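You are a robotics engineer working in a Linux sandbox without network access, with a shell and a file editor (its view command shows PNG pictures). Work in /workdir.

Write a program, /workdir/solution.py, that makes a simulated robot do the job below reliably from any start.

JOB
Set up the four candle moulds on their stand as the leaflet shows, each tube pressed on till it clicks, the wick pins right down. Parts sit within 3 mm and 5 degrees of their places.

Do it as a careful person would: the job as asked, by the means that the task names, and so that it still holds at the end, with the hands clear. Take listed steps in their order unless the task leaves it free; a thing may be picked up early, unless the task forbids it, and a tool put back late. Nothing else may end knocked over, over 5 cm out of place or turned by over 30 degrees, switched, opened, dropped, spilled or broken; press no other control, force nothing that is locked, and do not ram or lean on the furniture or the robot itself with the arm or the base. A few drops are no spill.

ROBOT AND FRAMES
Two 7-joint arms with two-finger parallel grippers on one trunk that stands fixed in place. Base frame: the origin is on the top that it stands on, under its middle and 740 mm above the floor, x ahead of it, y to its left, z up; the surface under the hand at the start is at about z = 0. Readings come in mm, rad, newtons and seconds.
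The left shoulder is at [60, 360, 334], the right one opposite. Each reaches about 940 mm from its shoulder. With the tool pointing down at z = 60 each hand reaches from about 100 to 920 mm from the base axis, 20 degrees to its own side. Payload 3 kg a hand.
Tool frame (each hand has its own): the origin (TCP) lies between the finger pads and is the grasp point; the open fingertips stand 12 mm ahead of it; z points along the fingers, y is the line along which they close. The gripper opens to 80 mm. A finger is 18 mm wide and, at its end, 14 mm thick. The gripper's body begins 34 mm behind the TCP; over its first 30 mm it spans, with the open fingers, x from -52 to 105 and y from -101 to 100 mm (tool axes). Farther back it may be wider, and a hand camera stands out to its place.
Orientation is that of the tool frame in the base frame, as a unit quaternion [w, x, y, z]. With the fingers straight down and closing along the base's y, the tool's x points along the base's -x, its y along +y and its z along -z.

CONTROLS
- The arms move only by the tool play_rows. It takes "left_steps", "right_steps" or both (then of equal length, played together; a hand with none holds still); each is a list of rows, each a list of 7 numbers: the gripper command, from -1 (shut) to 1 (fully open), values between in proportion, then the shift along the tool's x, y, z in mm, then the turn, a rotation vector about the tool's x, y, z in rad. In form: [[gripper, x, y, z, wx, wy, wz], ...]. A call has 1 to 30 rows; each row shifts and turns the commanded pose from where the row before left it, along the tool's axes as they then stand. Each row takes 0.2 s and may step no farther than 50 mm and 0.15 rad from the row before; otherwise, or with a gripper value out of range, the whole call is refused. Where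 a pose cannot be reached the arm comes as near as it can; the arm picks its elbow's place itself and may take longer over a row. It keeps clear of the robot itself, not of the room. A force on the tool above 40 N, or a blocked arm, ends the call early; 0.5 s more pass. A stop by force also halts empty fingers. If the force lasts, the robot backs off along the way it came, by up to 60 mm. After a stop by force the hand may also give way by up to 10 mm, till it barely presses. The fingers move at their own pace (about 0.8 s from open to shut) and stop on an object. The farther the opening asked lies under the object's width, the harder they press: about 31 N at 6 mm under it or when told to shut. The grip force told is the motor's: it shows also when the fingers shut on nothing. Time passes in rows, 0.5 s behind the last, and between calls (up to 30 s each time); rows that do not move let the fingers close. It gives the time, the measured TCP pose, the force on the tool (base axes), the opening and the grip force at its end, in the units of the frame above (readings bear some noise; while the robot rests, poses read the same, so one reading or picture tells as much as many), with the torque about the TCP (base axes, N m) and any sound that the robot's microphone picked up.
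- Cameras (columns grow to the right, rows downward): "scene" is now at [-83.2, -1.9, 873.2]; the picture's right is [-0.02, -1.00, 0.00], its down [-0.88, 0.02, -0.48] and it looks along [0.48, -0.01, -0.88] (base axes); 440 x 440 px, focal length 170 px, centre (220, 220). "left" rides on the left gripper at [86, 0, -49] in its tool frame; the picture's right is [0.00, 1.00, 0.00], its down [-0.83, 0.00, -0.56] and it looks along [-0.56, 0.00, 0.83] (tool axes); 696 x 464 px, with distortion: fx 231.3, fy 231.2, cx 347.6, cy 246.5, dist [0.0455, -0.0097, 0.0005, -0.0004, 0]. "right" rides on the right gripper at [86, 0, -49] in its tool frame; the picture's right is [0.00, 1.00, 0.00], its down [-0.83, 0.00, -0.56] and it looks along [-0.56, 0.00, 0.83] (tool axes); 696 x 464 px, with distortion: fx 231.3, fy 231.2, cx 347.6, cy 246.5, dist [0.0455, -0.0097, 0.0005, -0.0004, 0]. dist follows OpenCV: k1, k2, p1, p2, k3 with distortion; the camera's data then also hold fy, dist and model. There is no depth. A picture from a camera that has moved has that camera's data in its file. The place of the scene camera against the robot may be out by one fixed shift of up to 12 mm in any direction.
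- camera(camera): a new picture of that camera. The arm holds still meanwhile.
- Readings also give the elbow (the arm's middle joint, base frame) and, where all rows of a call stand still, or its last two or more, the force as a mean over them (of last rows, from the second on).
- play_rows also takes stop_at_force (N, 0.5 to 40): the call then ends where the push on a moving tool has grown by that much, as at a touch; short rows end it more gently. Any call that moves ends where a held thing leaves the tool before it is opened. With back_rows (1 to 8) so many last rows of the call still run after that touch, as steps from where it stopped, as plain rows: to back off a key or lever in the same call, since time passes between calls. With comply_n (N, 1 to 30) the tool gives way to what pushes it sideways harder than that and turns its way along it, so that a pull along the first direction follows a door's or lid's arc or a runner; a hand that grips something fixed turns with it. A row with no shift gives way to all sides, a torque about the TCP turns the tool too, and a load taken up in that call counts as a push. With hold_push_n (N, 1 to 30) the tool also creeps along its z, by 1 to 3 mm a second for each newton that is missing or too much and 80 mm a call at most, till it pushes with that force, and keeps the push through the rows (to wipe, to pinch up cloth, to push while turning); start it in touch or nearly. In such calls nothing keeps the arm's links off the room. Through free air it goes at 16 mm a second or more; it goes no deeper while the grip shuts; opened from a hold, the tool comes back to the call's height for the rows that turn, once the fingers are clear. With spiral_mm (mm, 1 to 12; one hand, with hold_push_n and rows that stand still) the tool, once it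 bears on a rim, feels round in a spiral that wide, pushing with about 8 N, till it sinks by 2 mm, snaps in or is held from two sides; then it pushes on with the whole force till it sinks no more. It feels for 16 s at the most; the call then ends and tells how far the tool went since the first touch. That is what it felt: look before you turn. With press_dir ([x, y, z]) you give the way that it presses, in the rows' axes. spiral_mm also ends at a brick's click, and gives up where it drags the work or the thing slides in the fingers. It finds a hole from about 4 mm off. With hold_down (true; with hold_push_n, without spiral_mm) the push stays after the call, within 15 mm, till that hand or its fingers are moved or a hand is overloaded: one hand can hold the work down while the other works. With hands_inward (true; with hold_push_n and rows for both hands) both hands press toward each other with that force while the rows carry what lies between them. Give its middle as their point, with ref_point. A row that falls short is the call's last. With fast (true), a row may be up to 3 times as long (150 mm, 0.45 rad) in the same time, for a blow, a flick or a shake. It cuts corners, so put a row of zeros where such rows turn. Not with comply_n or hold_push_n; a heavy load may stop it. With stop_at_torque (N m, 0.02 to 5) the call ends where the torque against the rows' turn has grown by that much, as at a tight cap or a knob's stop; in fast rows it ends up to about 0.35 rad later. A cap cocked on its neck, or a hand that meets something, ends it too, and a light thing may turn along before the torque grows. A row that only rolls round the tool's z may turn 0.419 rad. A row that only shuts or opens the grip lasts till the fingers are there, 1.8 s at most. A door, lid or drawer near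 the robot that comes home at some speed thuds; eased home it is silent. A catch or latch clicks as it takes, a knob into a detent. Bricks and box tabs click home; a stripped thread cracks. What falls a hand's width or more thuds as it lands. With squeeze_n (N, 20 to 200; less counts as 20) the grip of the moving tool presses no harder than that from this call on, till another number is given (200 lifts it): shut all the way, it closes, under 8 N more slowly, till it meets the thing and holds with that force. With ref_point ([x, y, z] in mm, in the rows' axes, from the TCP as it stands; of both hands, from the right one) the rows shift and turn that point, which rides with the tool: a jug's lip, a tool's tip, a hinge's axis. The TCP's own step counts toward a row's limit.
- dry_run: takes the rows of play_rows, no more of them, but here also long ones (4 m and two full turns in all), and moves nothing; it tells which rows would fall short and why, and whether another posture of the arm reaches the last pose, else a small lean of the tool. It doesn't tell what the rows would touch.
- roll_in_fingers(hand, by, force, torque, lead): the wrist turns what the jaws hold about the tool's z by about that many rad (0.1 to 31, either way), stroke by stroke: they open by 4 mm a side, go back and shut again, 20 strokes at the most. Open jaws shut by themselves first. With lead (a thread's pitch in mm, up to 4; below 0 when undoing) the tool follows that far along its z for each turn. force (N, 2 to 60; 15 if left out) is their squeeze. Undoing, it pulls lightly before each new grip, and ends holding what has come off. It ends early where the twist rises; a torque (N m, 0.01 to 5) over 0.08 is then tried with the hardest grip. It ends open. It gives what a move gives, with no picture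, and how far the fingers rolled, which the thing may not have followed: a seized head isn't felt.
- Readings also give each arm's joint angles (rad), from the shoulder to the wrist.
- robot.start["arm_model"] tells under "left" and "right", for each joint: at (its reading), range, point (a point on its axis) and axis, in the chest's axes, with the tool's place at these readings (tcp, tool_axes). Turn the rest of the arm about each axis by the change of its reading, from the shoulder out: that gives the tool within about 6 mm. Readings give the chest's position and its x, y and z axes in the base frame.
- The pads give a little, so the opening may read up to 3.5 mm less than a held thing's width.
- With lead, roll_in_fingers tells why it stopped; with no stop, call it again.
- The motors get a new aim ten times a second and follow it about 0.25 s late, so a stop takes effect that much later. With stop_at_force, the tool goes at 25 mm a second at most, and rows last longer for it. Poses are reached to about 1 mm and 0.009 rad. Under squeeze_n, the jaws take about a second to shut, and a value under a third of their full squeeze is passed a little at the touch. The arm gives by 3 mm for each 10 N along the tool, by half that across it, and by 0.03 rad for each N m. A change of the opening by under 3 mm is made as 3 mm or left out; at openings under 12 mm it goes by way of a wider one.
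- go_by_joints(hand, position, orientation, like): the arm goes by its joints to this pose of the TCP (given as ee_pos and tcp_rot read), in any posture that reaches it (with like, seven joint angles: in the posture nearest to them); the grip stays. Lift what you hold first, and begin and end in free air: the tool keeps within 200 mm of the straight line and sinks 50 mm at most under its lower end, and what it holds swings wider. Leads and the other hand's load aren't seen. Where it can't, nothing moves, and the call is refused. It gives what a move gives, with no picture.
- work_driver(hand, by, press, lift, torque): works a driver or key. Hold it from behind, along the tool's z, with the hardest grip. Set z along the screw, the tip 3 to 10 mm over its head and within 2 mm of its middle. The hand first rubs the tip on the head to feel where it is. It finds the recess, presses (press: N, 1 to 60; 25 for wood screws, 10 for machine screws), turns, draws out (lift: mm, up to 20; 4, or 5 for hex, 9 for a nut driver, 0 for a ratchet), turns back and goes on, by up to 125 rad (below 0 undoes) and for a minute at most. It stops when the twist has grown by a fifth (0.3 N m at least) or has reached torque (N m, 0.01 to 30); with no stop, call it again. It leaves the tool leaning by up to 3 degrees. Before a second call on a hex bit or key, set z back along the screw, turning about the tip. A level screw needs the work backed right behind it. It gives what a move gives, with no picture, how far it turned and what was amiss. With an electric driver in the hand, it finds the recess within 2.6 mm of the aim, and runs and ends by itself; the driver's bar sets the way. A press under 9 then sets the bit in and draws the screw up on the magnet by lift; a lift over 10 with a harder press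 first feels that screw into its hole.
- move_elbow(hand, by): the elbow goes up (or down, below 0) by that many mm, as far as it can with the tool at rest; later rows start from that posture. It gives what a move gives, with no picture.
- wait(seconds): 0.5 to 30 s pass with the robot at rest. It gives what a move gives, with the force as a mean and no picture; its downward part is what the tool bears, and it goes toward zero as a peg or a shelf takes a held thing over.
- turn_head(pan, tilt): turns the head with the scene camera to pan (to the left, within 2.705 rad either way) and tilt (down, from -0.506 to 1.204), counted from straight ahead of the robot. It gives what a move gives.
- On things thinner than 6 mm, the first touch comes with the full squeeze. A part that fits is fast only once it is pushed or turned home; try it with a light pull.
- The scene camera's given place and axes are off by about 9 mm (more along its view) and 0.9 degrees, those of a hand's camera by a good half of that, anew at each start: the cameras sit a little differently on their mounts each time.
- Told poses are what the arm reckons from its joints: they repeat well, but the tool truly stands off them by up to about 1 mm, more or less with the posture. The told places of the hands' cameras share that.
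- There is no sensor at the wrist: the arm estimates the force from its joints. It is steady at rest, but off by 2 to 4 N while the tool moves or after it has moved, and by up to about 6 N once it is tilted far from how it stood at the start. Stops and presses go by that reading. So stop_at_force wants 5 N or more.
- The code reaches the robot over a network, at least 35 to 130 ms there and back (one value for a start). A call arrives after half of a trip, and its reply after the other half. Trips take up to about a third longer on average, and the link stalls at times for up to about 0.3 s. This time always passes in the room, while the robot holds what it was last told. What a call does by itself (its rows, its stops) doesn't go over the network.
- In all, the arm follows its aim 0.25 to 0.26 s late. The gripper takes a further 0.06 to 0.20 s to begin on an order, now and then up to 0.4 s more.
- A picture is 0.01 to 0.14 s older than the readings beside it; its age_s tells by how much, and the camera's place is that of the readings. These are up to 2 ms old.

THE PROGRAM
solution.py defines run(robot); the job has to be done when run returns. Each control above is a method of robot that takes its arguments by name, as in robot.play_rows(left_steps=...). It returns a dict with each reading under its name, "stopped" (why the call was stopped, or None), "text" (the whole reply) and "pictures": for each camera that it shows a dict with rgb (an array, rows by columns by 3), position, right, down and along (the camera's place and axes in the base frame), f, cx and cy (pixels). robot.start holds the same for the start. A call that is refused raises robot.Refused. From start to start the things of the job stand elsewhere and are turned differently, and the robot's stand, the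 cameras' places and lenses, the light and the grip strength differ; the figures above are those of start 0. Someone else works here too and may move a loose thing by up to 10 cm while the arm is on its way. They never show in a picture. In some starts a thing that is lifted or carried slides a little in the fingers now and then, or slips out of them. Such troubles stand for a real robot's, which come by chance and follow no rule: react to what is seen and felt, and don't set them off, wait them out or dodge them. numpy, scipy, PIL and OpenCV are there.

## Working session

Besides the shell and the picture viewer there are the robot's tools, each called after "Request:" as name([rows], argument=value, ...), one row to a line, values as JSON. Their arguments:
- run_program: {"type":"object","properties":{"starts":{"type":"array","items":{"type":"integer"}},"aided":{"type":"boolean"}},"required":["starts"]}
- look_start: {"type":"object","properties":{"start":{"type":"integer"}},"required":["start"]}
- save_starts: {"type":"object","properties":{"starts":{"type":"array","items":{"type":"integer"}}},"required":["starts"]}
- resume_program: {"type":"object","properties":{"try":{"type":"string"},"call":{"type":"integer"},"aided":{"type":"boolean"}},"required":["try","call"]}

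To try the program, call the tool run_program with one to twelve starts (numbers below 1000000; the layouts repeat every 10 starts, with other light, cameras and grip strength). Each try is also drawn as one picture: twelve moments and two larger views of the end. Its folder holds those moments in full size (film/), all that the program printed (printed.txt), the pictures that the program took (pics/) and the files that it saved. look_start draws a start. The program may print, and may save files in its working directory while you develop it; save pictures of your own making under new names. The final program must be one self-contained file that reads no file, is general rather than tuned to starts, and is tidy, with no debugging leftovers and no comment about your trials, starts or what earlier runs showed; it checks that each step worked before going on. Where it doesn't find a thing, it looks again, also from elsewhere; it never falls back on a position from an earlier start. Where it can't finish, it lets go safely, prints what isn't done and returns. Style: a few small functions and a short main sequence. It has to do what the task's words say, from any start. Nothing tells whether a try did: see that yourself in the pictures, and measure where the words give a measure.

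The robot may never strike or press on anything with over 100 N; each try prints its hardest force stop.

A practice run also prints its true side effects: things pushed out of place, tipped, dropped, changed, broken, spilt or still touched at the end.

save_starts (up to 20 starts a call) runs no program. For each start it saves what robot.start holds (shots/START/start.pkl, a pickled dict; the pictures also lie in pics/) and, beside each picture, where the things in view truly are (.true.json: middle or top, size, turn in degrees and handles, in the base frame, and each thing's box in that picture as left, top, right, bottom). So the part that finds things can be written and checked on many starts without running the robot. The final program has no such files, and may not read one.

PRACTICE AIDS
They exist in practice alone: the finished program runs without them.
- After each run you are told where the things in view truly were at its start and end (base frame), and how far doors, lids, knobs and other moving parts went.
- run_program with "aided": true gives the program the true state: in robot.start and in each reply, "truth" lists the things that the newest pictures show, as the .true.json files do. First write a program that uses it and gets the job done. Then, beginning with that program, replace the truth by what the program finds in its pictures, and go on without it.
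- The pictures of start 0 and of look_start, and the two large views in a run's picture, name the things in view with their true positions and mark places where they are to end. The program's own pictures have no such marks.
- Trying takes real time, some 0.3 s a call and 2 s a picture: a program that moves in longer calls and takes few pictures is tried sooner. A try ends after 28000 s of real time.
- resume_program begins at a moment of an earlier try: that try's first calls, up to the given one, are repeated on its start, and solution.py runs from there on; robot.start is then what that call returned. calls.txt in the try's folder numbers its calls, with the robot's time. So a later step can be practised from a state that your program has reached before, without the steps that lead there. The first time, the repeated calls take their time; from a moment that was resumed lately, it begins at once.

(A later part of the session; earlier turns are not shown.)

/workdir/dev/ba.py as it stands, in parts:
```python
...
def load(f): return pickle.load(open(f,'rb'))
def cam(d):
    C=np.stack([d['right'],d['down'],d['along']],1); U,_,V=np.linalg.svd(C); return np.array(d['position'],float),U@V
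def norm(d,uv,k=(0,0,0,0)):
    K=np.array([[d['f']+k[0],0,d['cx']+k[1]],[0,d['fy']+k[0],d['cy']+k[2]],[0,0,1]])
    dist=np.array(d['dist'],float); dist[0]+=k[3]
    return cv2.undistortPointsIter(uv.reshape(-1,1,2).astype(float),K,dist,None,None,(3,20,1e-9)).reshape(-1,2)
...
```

View /workdir/v/a.png

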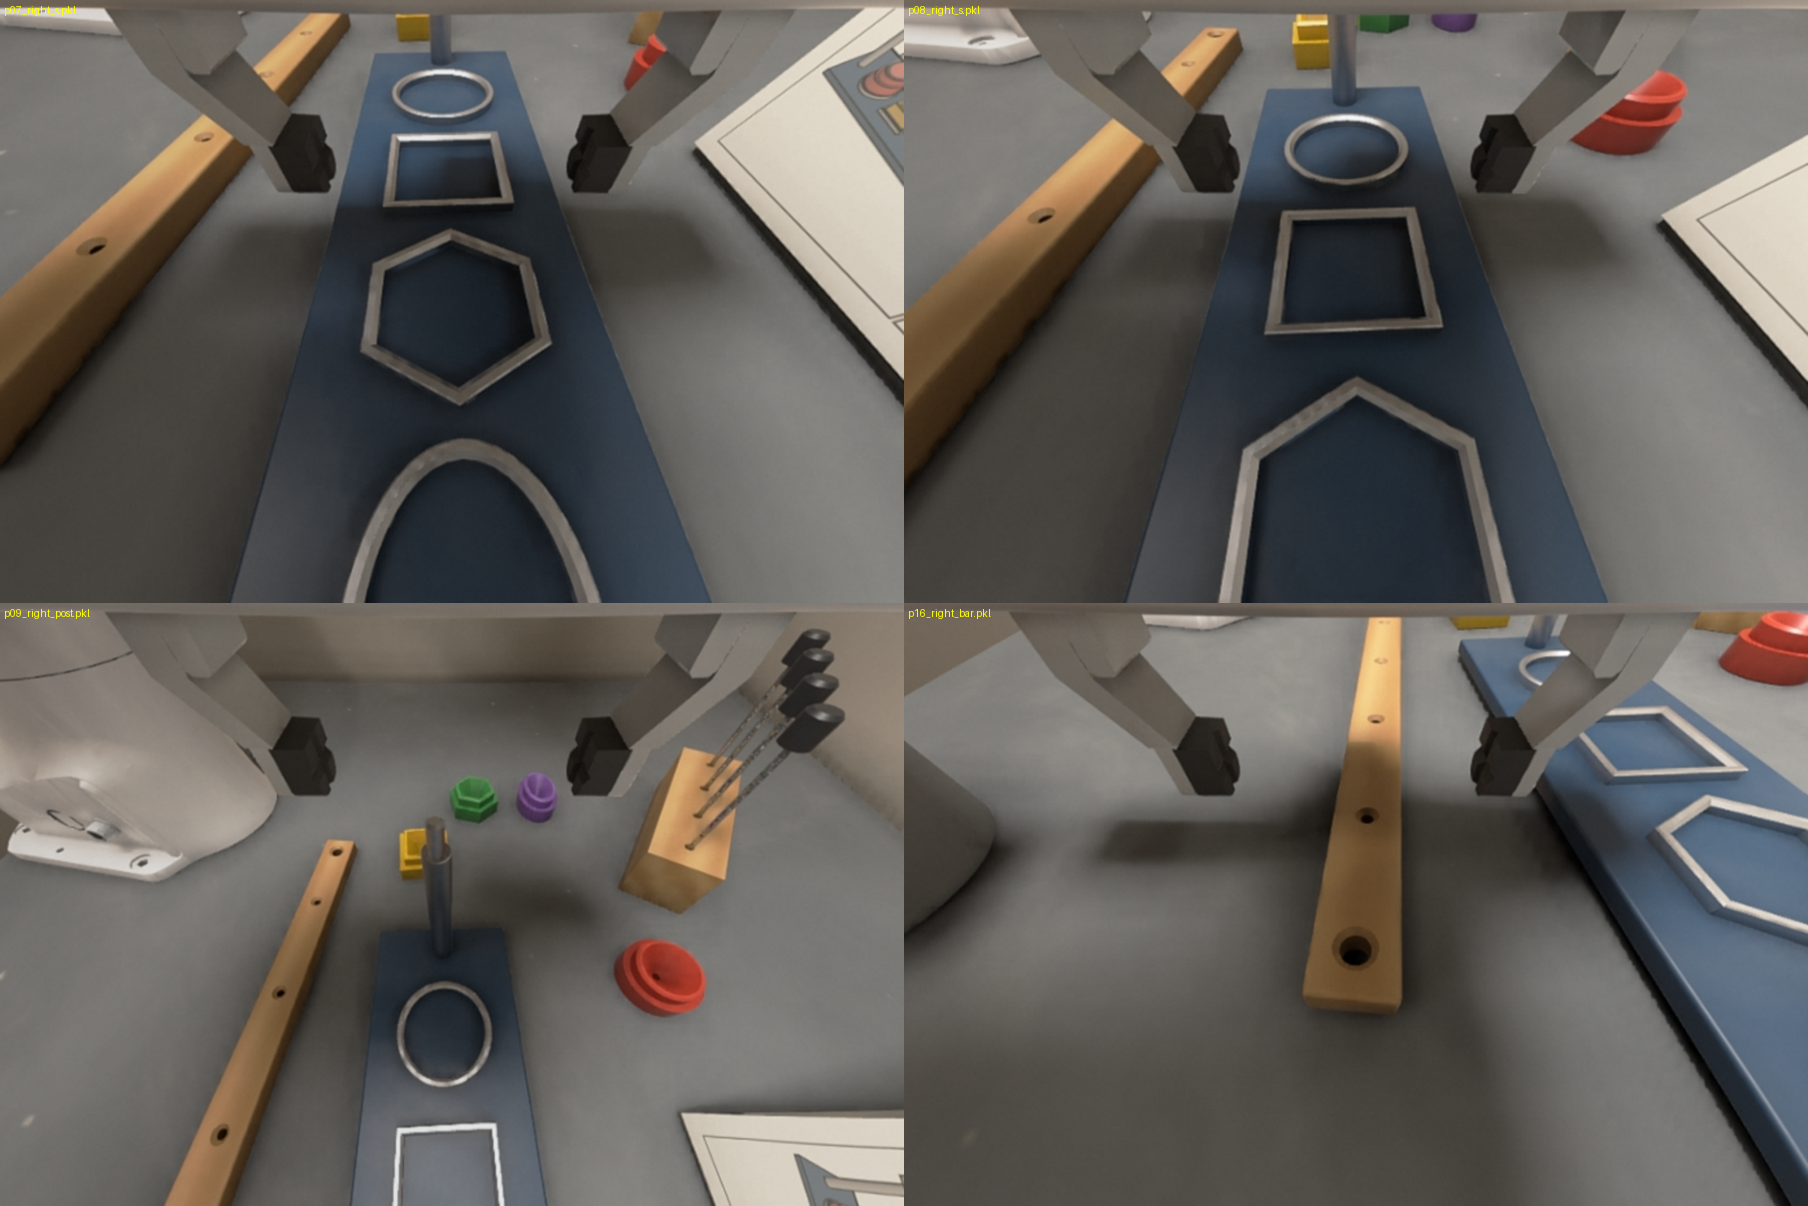

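View /workdir/v/b.png

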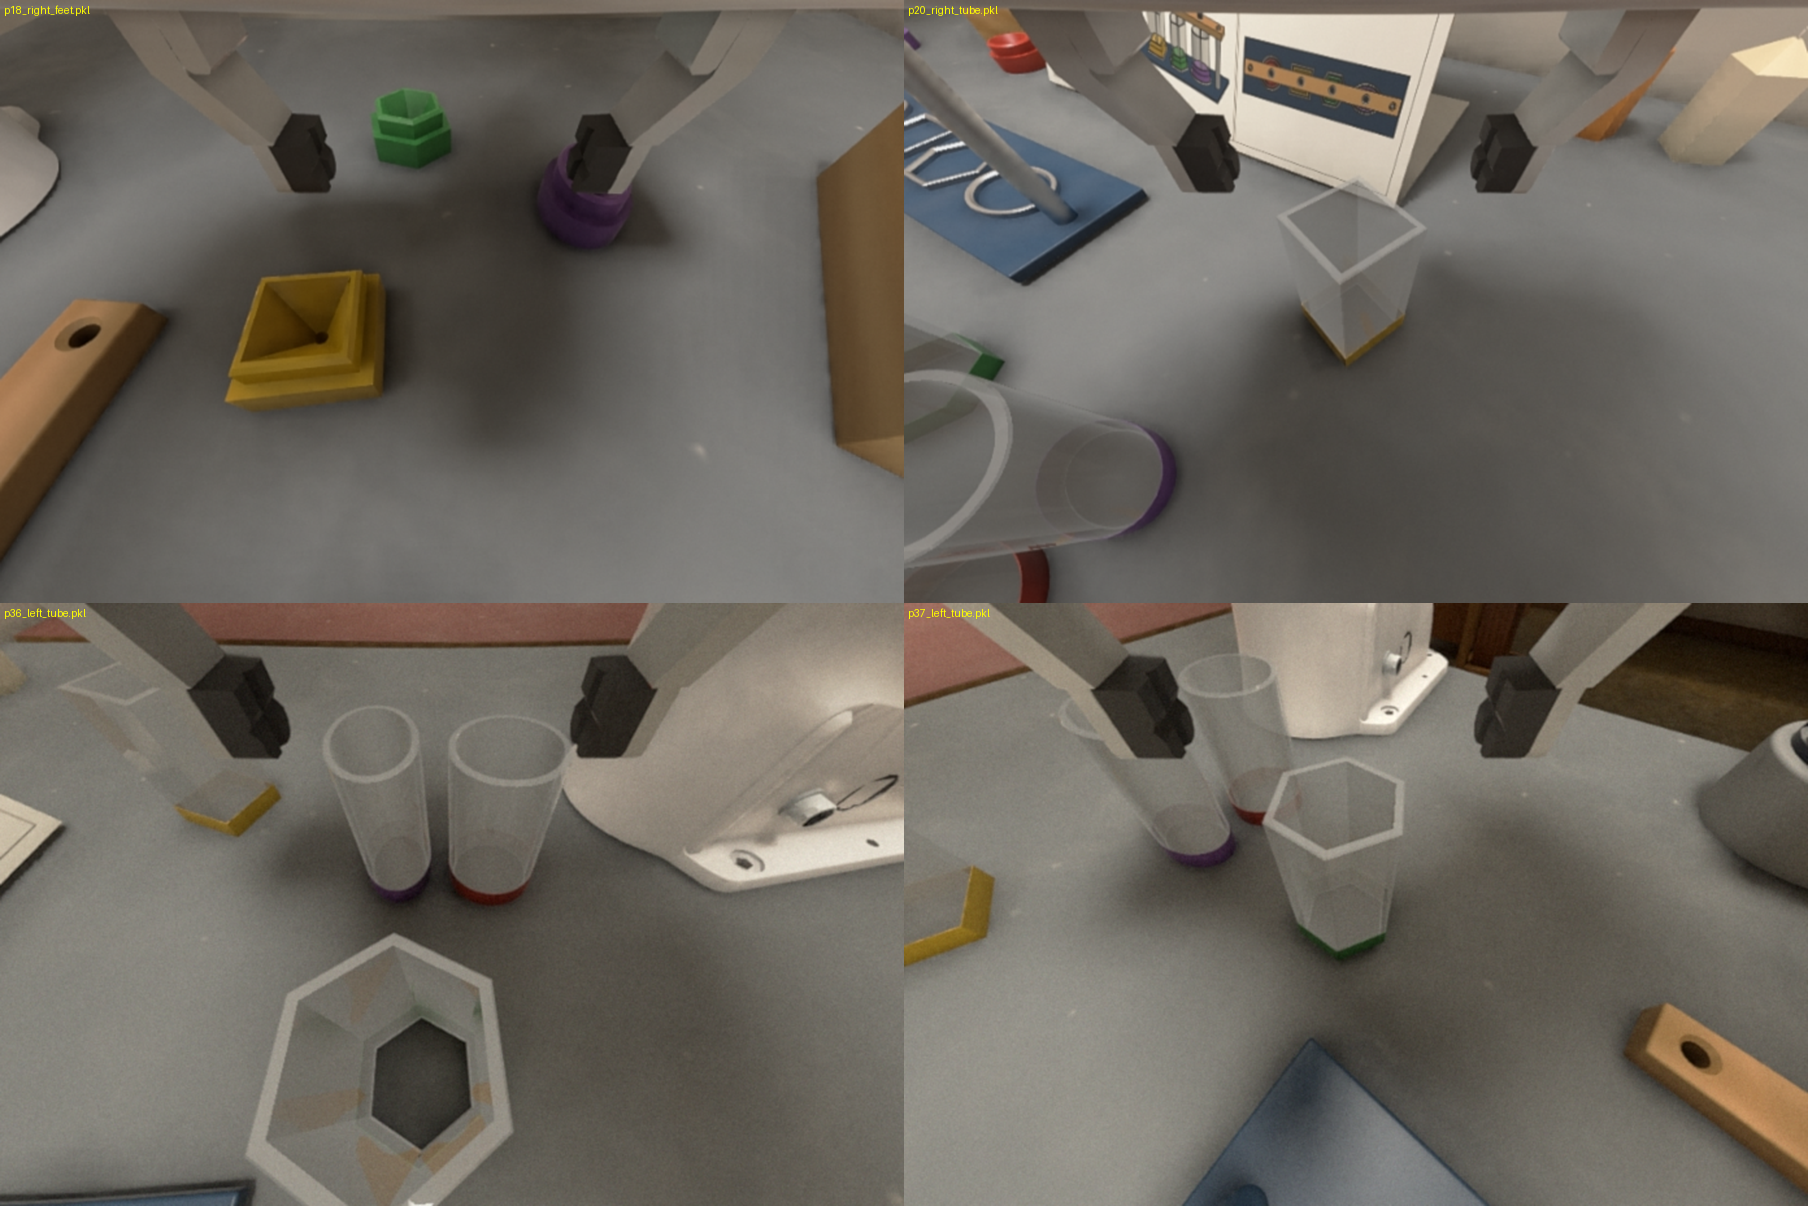

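View /workdir/v/c.png

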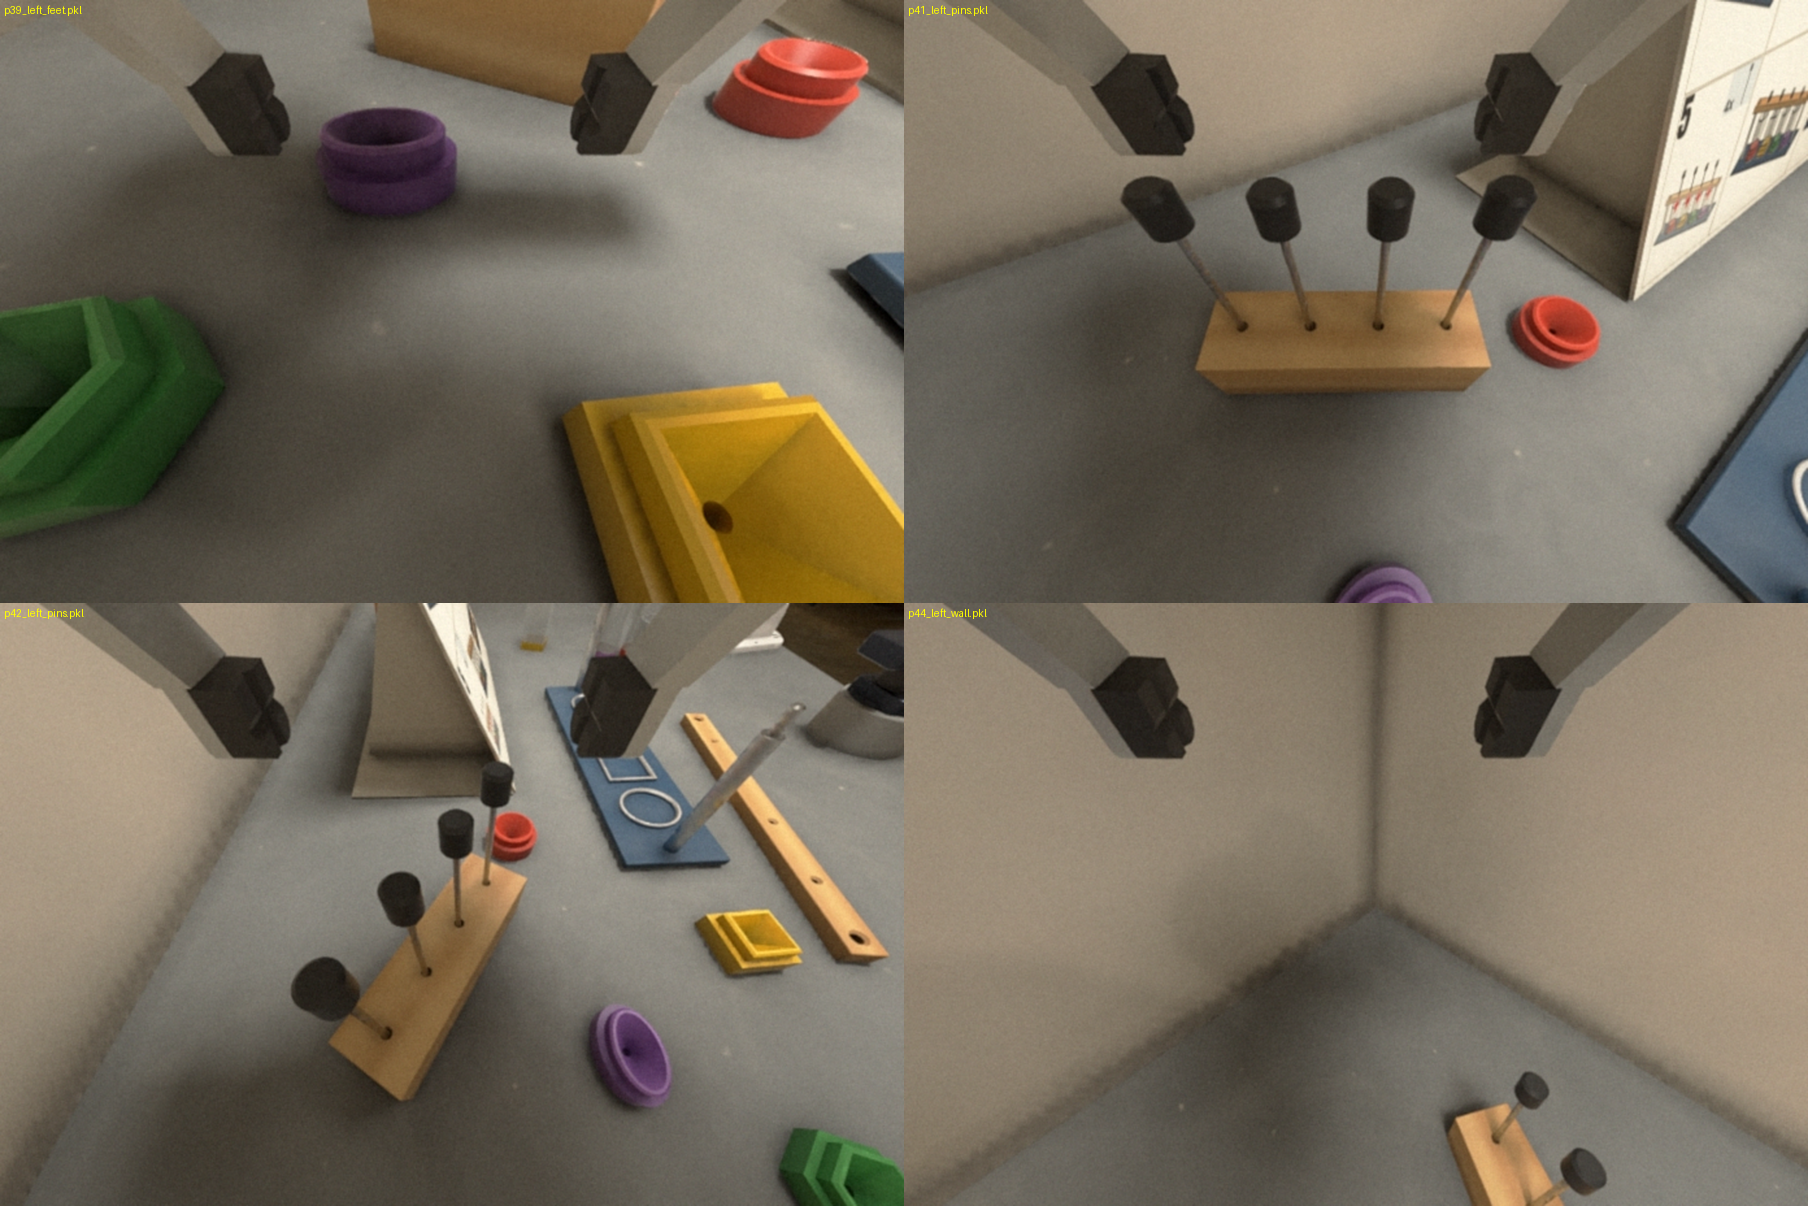

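```bash
cd /workdir; cat > dev/geo.py <<'EOF'
import pickle,glob,numpy as np,sys,cv2
from scipy.spatial.transform import Rotation as Rot
from scipy.optimize import least_squares
from scipy.ndimage import map_coordinates
from PIL import Image
np.set_printoptions(precision=2,suppress=True,linewidth=170)
def T(p=(0,0,0),w=(0,0,0)):
    M=np.eye(4);M[:3,:3]=Rot.from_rotvec(w).as_matrix();M[:3,3]=p;return M
def ap(M,P): return P@M[:3,:3].T+M[:3,3]
class Pic:
    def __init__(s,f):
        d=s.d=pickle.load(open(f,'rb')); s.name=f.split('/')[-1]; s.h=d['cam']
        C=np.stack([d['right'],d['down'],d['along']],1); U,_,V=np.linalg.svd(C)
        s.told=np.eye(4); s.told[:3,:3]=U@V; s.told[:3,3]=d['position']
        s.rgb=d['rgb']; s.lab=cv2.GaussianBlur(cv2.cvtColor(s.rgb.astype(np.float32)/255,cv2.COLOR_RGB2Lab),(0,0),0.6)
        s.cam=s.told
    def proj(s,P,cam=None):
        cam=s.cam if cam is None else cam
        Q=(P-cam[:3,3])@cam[:3,:3]; z=np.maximum(Q[...,2],1); x=Q[...,0]/z;y=Q[...,1]/z
        k1,k2,p1,p2,_=s.d['dist']; r=np.minimum(x*x+y*y,4.5); k=1+k1*r+k2*r*r
        return np.stack([s.d['cx']+s.d['f']*(x*k+2*p1*x*y+p2*(r+2*x*x)),s.d['cy']+s.d['fy']*(y*k+p1*(r+2*y*y)+2*p2*x*y)],-1)
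    def ray(s,uv):
        d=s.d;K=np.array([[d['f'],0,d['cx']],[0,d['fy'],d['cy']],[0,0,1]])
        n=cv2.undistortPointsIter(np.array(uv,float).reshape(-1,1,2),K,np.array(d['dist'],float),None,None,(3,30,1e-9)).reshape(-1,2)
        return np.c_[n,np.ones(len(n))]@s.cam[:3,:3].T
    def onz(s,uv,z):
        r=s.ray(uv);o=s.cam[:3,3];return o+r*((z-o[2])/r[:,2])[:,None]
    def ortho(s,M,xr,yr,res):
        xs=np.arange(*xr,res);ys=np.arange(*yr,res);X,Y=np.meshgrid(xs,ys)
        uv=s.proj(ap(M,np.stack([X,Y,0*X],-1))).astype(np.float32)
        return cv2.remap(s.rgb,uv[...,0],uv[...,1],cv2.INTER_CUBIC)
def outline(kind,off,n=48):
    """points and outward normals, foot base outline grown by off"""
    if kind in('round','oval'):
        a,b=(25,25) if kind=='round' else (28,20); t=(np.arange(n)+.5)*2*np.pi/n
        P=np.c_[(a+off)*np.cos(t),(b+off)*np.sin(t)];N=np.c_[(b+off)*np.cos(t),(a+off)*np.sin(t)]
        return P,N/np.linalg.norm(N,axis=1)[:,None]
    k,r,a0=(4,22,0) if kind=='square' else (6,23,np.pi/6)
    m=n//k;a=a0+np.repeat(np.arange(k),m)*2*np.pi/k;u=np.tile(np.linspace(-.8,.8,m),k)*np.tan(np.pi/k)*(r+off)
    N=np.c_[np.cos(a),np.sin(a)];return N*(r+off)+u[:,None]*np.c_[-N[:,1],N[:,0]],N
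def rect(a,b,step=6):
    P=[];N=[]
    for s in(-1,1):
        for x in np.linspace(-a+3,a-3,max(3,int(2*a/step))):P.append((x,s*b));N.append((0,s))
        for y in np.linspace(-b+3,b-3,max(3,int(2*b/step))):P.append((s*a,y));N.append((s,0))
    return np.array(P,float),np.array(N,float)
def circ(r,n=16):
    t=(np.arange(n)+.5)*2*np.pi/n;N=np.c_[np.cos(t),np.sin(t)];return N*r,N
def ring(PN,z,c=(0,0),side=0,pol=0):
    """rows: point, tangent, side (1 only facing the camera, -1 only facing away), polarity"""
    P,N=PN;n=len(P)
    return np.c_[P+c,np.full(n,z),-N[:,1],N[:,0],np.zeros(n),np.full(n,side),np.full(n,pol)]
def search(p,E,M,rng,w=(1,1.5,1.5),mask=None):
    P=ap(M,E[:,:3]);t=E[:,3:6]@M[:3,:3].T;uv=p.proj(P);d=p.proj(P+.1*t)-uv;d/=np.linalg.norm(d,axis=1)[:,None]+1e-12
    n=np.c_[-d[:,1],d[:,0]]
    out=np.cross(t,M[:3,2]);face=np.sum(out*(p.cam[:3,3]-P),1)/np.linalg.norm(p.cam[:3,3]-P,axis=1)
    ok=(uv[:,0]>8)&(uv[:,0]<688)&(uv[:,1]>8)&(uv[:,1]<450)&((P-p.cam[:3,3])@p.cam[:3,2]>20)&((E[:,6]==0)|(E[:,6]*face>0.03))
    ok&=~((uv[:,1]>305)&((uv[:,0]<270)|(uv[:,0]>425))) if mask is None else mask
    s=np.arange(-rng-.5,rng+.51,.5)
    pr=0
    for a in(-1,0,1):
        G=(uv[:,None]+s[None,:,None]*n[:,None]+a*d[:,None]).astype(np.float32)
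        pr=pr+cv2.remap(p.lab,G[...,0],G[...,1],cv2.INTER_CUBIC)/3
    g=(pr[:,2:]-pr[:,:-2]);m=np.linalg.norm(g*w,axis=2);s=s[1:-1]
    m=np.where(E[:,7:8]!=0,np.maximum(-E[:,7:8]*g[...,0],0),m)
    k=np.argmax(m*np.exp(-.5*(s/rng)**2),1);k=np.clip(k,1,len(s)-2);i=np.arange(len(k))
    for _ in range(2): k=np.clip(k+(m[i,k+1]>m[i,k])*1-(m[i,k-1]>m[i,k])*1,1,len(s)-2)
    a,b,c=m[i,k-1],m[i,k],m[i,k+1];ok&=(b>=a)&(b>=c)&(b>1.2)
    o=s[k]+.25*(a-c)/np.minimum(a-2*b+c,-1e-6)
    return np.nonzero(ok)[0],(uv+o[:,None]*n)[ok],n[ok]
def fit(pics,build,x0,ranges,prior=None,fs=.4,**kw):
    """build(x,p)->(cam,[(E,M)...])"""
    x=np.array(x0,float)
    for rng in ranges:
        O=[]
        for p in pics:
            p.cam,L=build(x,p);O.append([search(p,E,M,rng,**kw) for E,M in L])
        def res(x):
            r=[]
            for p,o in zip(pics,O):
                cam,L=build(x,p)
                for (E,M),(i,uv,n) in zip(L,o): r.append(np.sum((p.proj(ap(M,E[i,:3]),cam)-uv)*n,1))
            if prior: r.append(prior(x))
            return np.concatenate(r)
        r=least_squares(res,x,loss='cauchy',f_scale=max(fs,rng/6),max_nfev=12,x_scale='jac');x=r.x
    for p in pics:p.cam=build(x,p)[0]
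    return x,r.fun
def draw(p,L,box=None,sc=4):
    uv=np.concatenate([p.proj(ap(M,E[:,:3])) for E,M in L])
    if box is None:
        lo=np.clip(uv.min(0)-12,0,[680,450]).astype(int);hi=np.clip(uv.max(0)+12,lo+10,[696,464]).astype(int);box=(*lo,*hi)
    im=cv2.resize(p.rgb[box[1]:box[3],box[0]:box[2]],None,fx=sc,fy=sc,interpolation=cv2.INTER_CUBIC)
    for u in uv:
        q=(u-box[:2]+.5)*sc-.5
        if abs(q).max()<1e4: cv2.circle(im,(int(round(q[0])),int(round(q[1]))),1,(0,255,255),-1)
    return im[::-1,::-1]
def sheet(ims,f,W=1800):
    rows=[];x=0;y=0;h=0;pos=[]
    for i in ims:
        if x+i.shape[1]>W and x>0:x=0;y+=h+2;h=0
        pos.append((x,y));x+=i.shape[1]+2;h=max(h,i.shape[0])
    S=Image.new('RGB',(max(p[0]+i.shape[1] for p,i in zip(pos,ims)),y+h))
    for i,p in zip(ims,pos):S.paste(Image.fromarray(np.ascontiguousarray(i)),p)
    S.save(f)
def flat(x,y,a,z=0): return T((x,y,z),(0,0,np.radians(a)))
KINDS=['round','square','hexagonal','oval']
EOF
cat > dev/g1.py <<'EOF'
import sys;sys.path.insert(0,'dev')
from geo import *
pics=[Pic(f) for f in sorted(glob.glob('runs/005_start0/p*_s.pkl'))]
def stand(g):
    L,Wd,zp,zr,oo,oi,zi,s0,s1,s2,s3=g
    E=[ring(rect(L,Wd,8),zp,side=-1)]
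    for k,c in zip(KINDS,(s0,s1,s2,s3)):
        E+=[ring(outline(k,oo,24),zr,(c,0),side=-1,pol=1),ring(outline(k,oi,24),zi,(c,0),side=-1,pol=-1)]
    return np.concatenate(E)
from functools import lru_cache
st=lru_cache(50)(stand)
g0=np.array([180,48,8,11,4,1,8,-108,-36,36,108])
X0={'right':[0,1,-4,-.8,.1,0],'left':[-5,-2,13,-.4,0,.3]}
def build(x,p):
    c=x[:6] if p.h=='right' else x[6:12]
    return p.told@T(c[:3],np.radians(c[3:])),[(st(tuple(x[15:])),flat(*x[12:15]))]
x0=np.r_[X0['right'],X0['left'],322,34,-88,g0]
x,r=fit([p for p in pics if p.told[2,3]>200],build,x0,[12,8,5,3],prior=lambda x:(x[15:]-g0)*np.r_[10,10,10,10,10,10,10,10,10,10,10])
print(x[:6],x[6:12],x[12:15],x[15:],np.median(abs(r)))
x,r=fit(pics,build,x,[6,4,3,2,2],prior=lambda x:(x[15:]-g0)*.01)
print(x[:6],x[6:12],x[12:15],x[15:],np.median(abs(r)))
pickle.dump(x,open('dev/x1.pkl','wb'))
sheet([draw(p,build(x,p)[1],sc=2) for p in [pics[i] for i in (0,7,8,13,20)]],'v/a.png')
EOF
time python3 dev/g1.py
```

```text
Traceback (most recent call last):
  File "/workdir/dev/g1.py", line 18, in <module>
    x,r=fit([p for p in pics if p.told[2,3]>200],build,x0,[12,8,5,3],prior=lambda x:(x[15:]-g0)*np.r_[10,10,10,10,10,10,10,10,10,10,10])
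        ~~~^^^^^^^^^^^^^^^^^^^^^^^^^^^^^^^^^^^^^^^^^^^^^^^^^^^^^^^^^^^^^^^^^^^^^^^^^^^^^^^^^^^^^^^^^^^^^^^^^^^^^^^^^^^^^^^^^^^^^^^^^^^^^
  File "/workdir/dev/geo.py", line 85, in fit
    r=least_squares(res,x,loss='cauchy',f_scale=max(fs,rng/6),max_nfev=12,x_scale='jac');x=r.x
  File "/workdir/dev/geo.py", line 82, in res
    for (E,M),(i,uv,n) in zip(L,o): r.append(np.sum((p.proj(ap(M,E[i,:3]),cam)-uv)*n,1))
                                                                 ~^^^^^^
IndexError: index 302 is out of bounds for axis 0 with size 302

real	0m1.111s
user	0m1.015s
sys	0m0.289s
```

View /workdir/v/a.png

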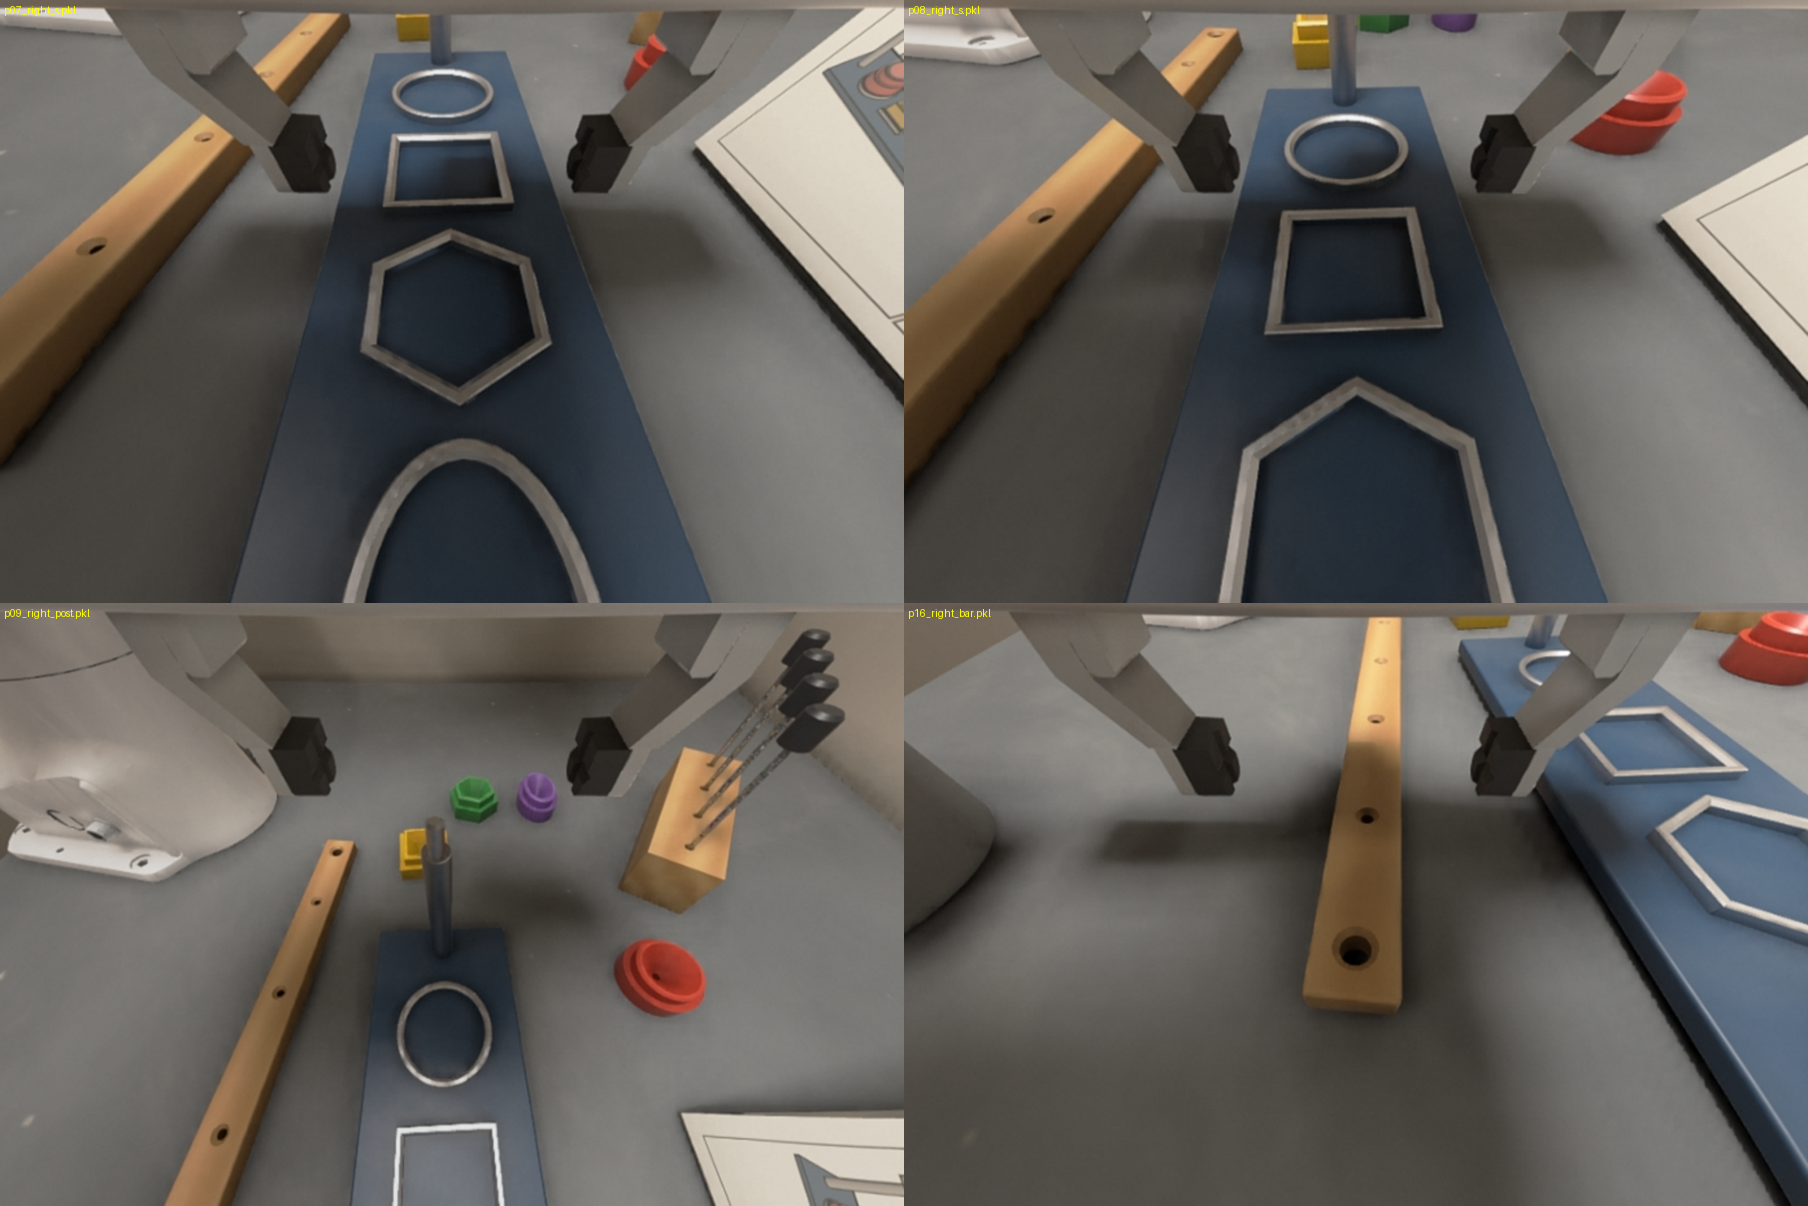

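```bash
cd /workdir; python3 - <<'EOF'
s=open('dev/geo.py').read()
s=s.replace("def rect(a,b,step=6):","def rect(a,b,na=30,nb=8):").replace("max(3,int(2*a/step))","na").replace("max(3,int(2*b/step))","nb")
open('dev/geo.py','w').write(s)
s=open('dev/g1.py').read()
s=s.replace("rect(L,Wd,8)","rect(L,Wd)")
open('dev/g1.py','w').write(s)
EOF
time python3 dev/g1.py
```

```text
[-1.09  1.61 -3.93 -0.91  0.22 -0.17] [-6.93 -1.88 14.14 -0.33  0.19  0.16] [321.14  33.57 -87.53] [ 180.02   47.98    9.84   15.73    4.59    1.52   12.91 -108.01  -36.12   36.01  107.98] 0.2812838762401534
[-1.25  1.41 -3.84 -0.93  0.27 -0.24] [-6.92 -1.66 14.4  -0.25  0.21  0.09] [321.11  33.57 -87.46] [ 179.92   47.82    9.93   15.58    4.56    0.63   14.1  -108.07  -36.18   35.98  107.97] 0.2671727759375636
real	0m8.007s
user	0m9.582s
sys	0m0.579s
```

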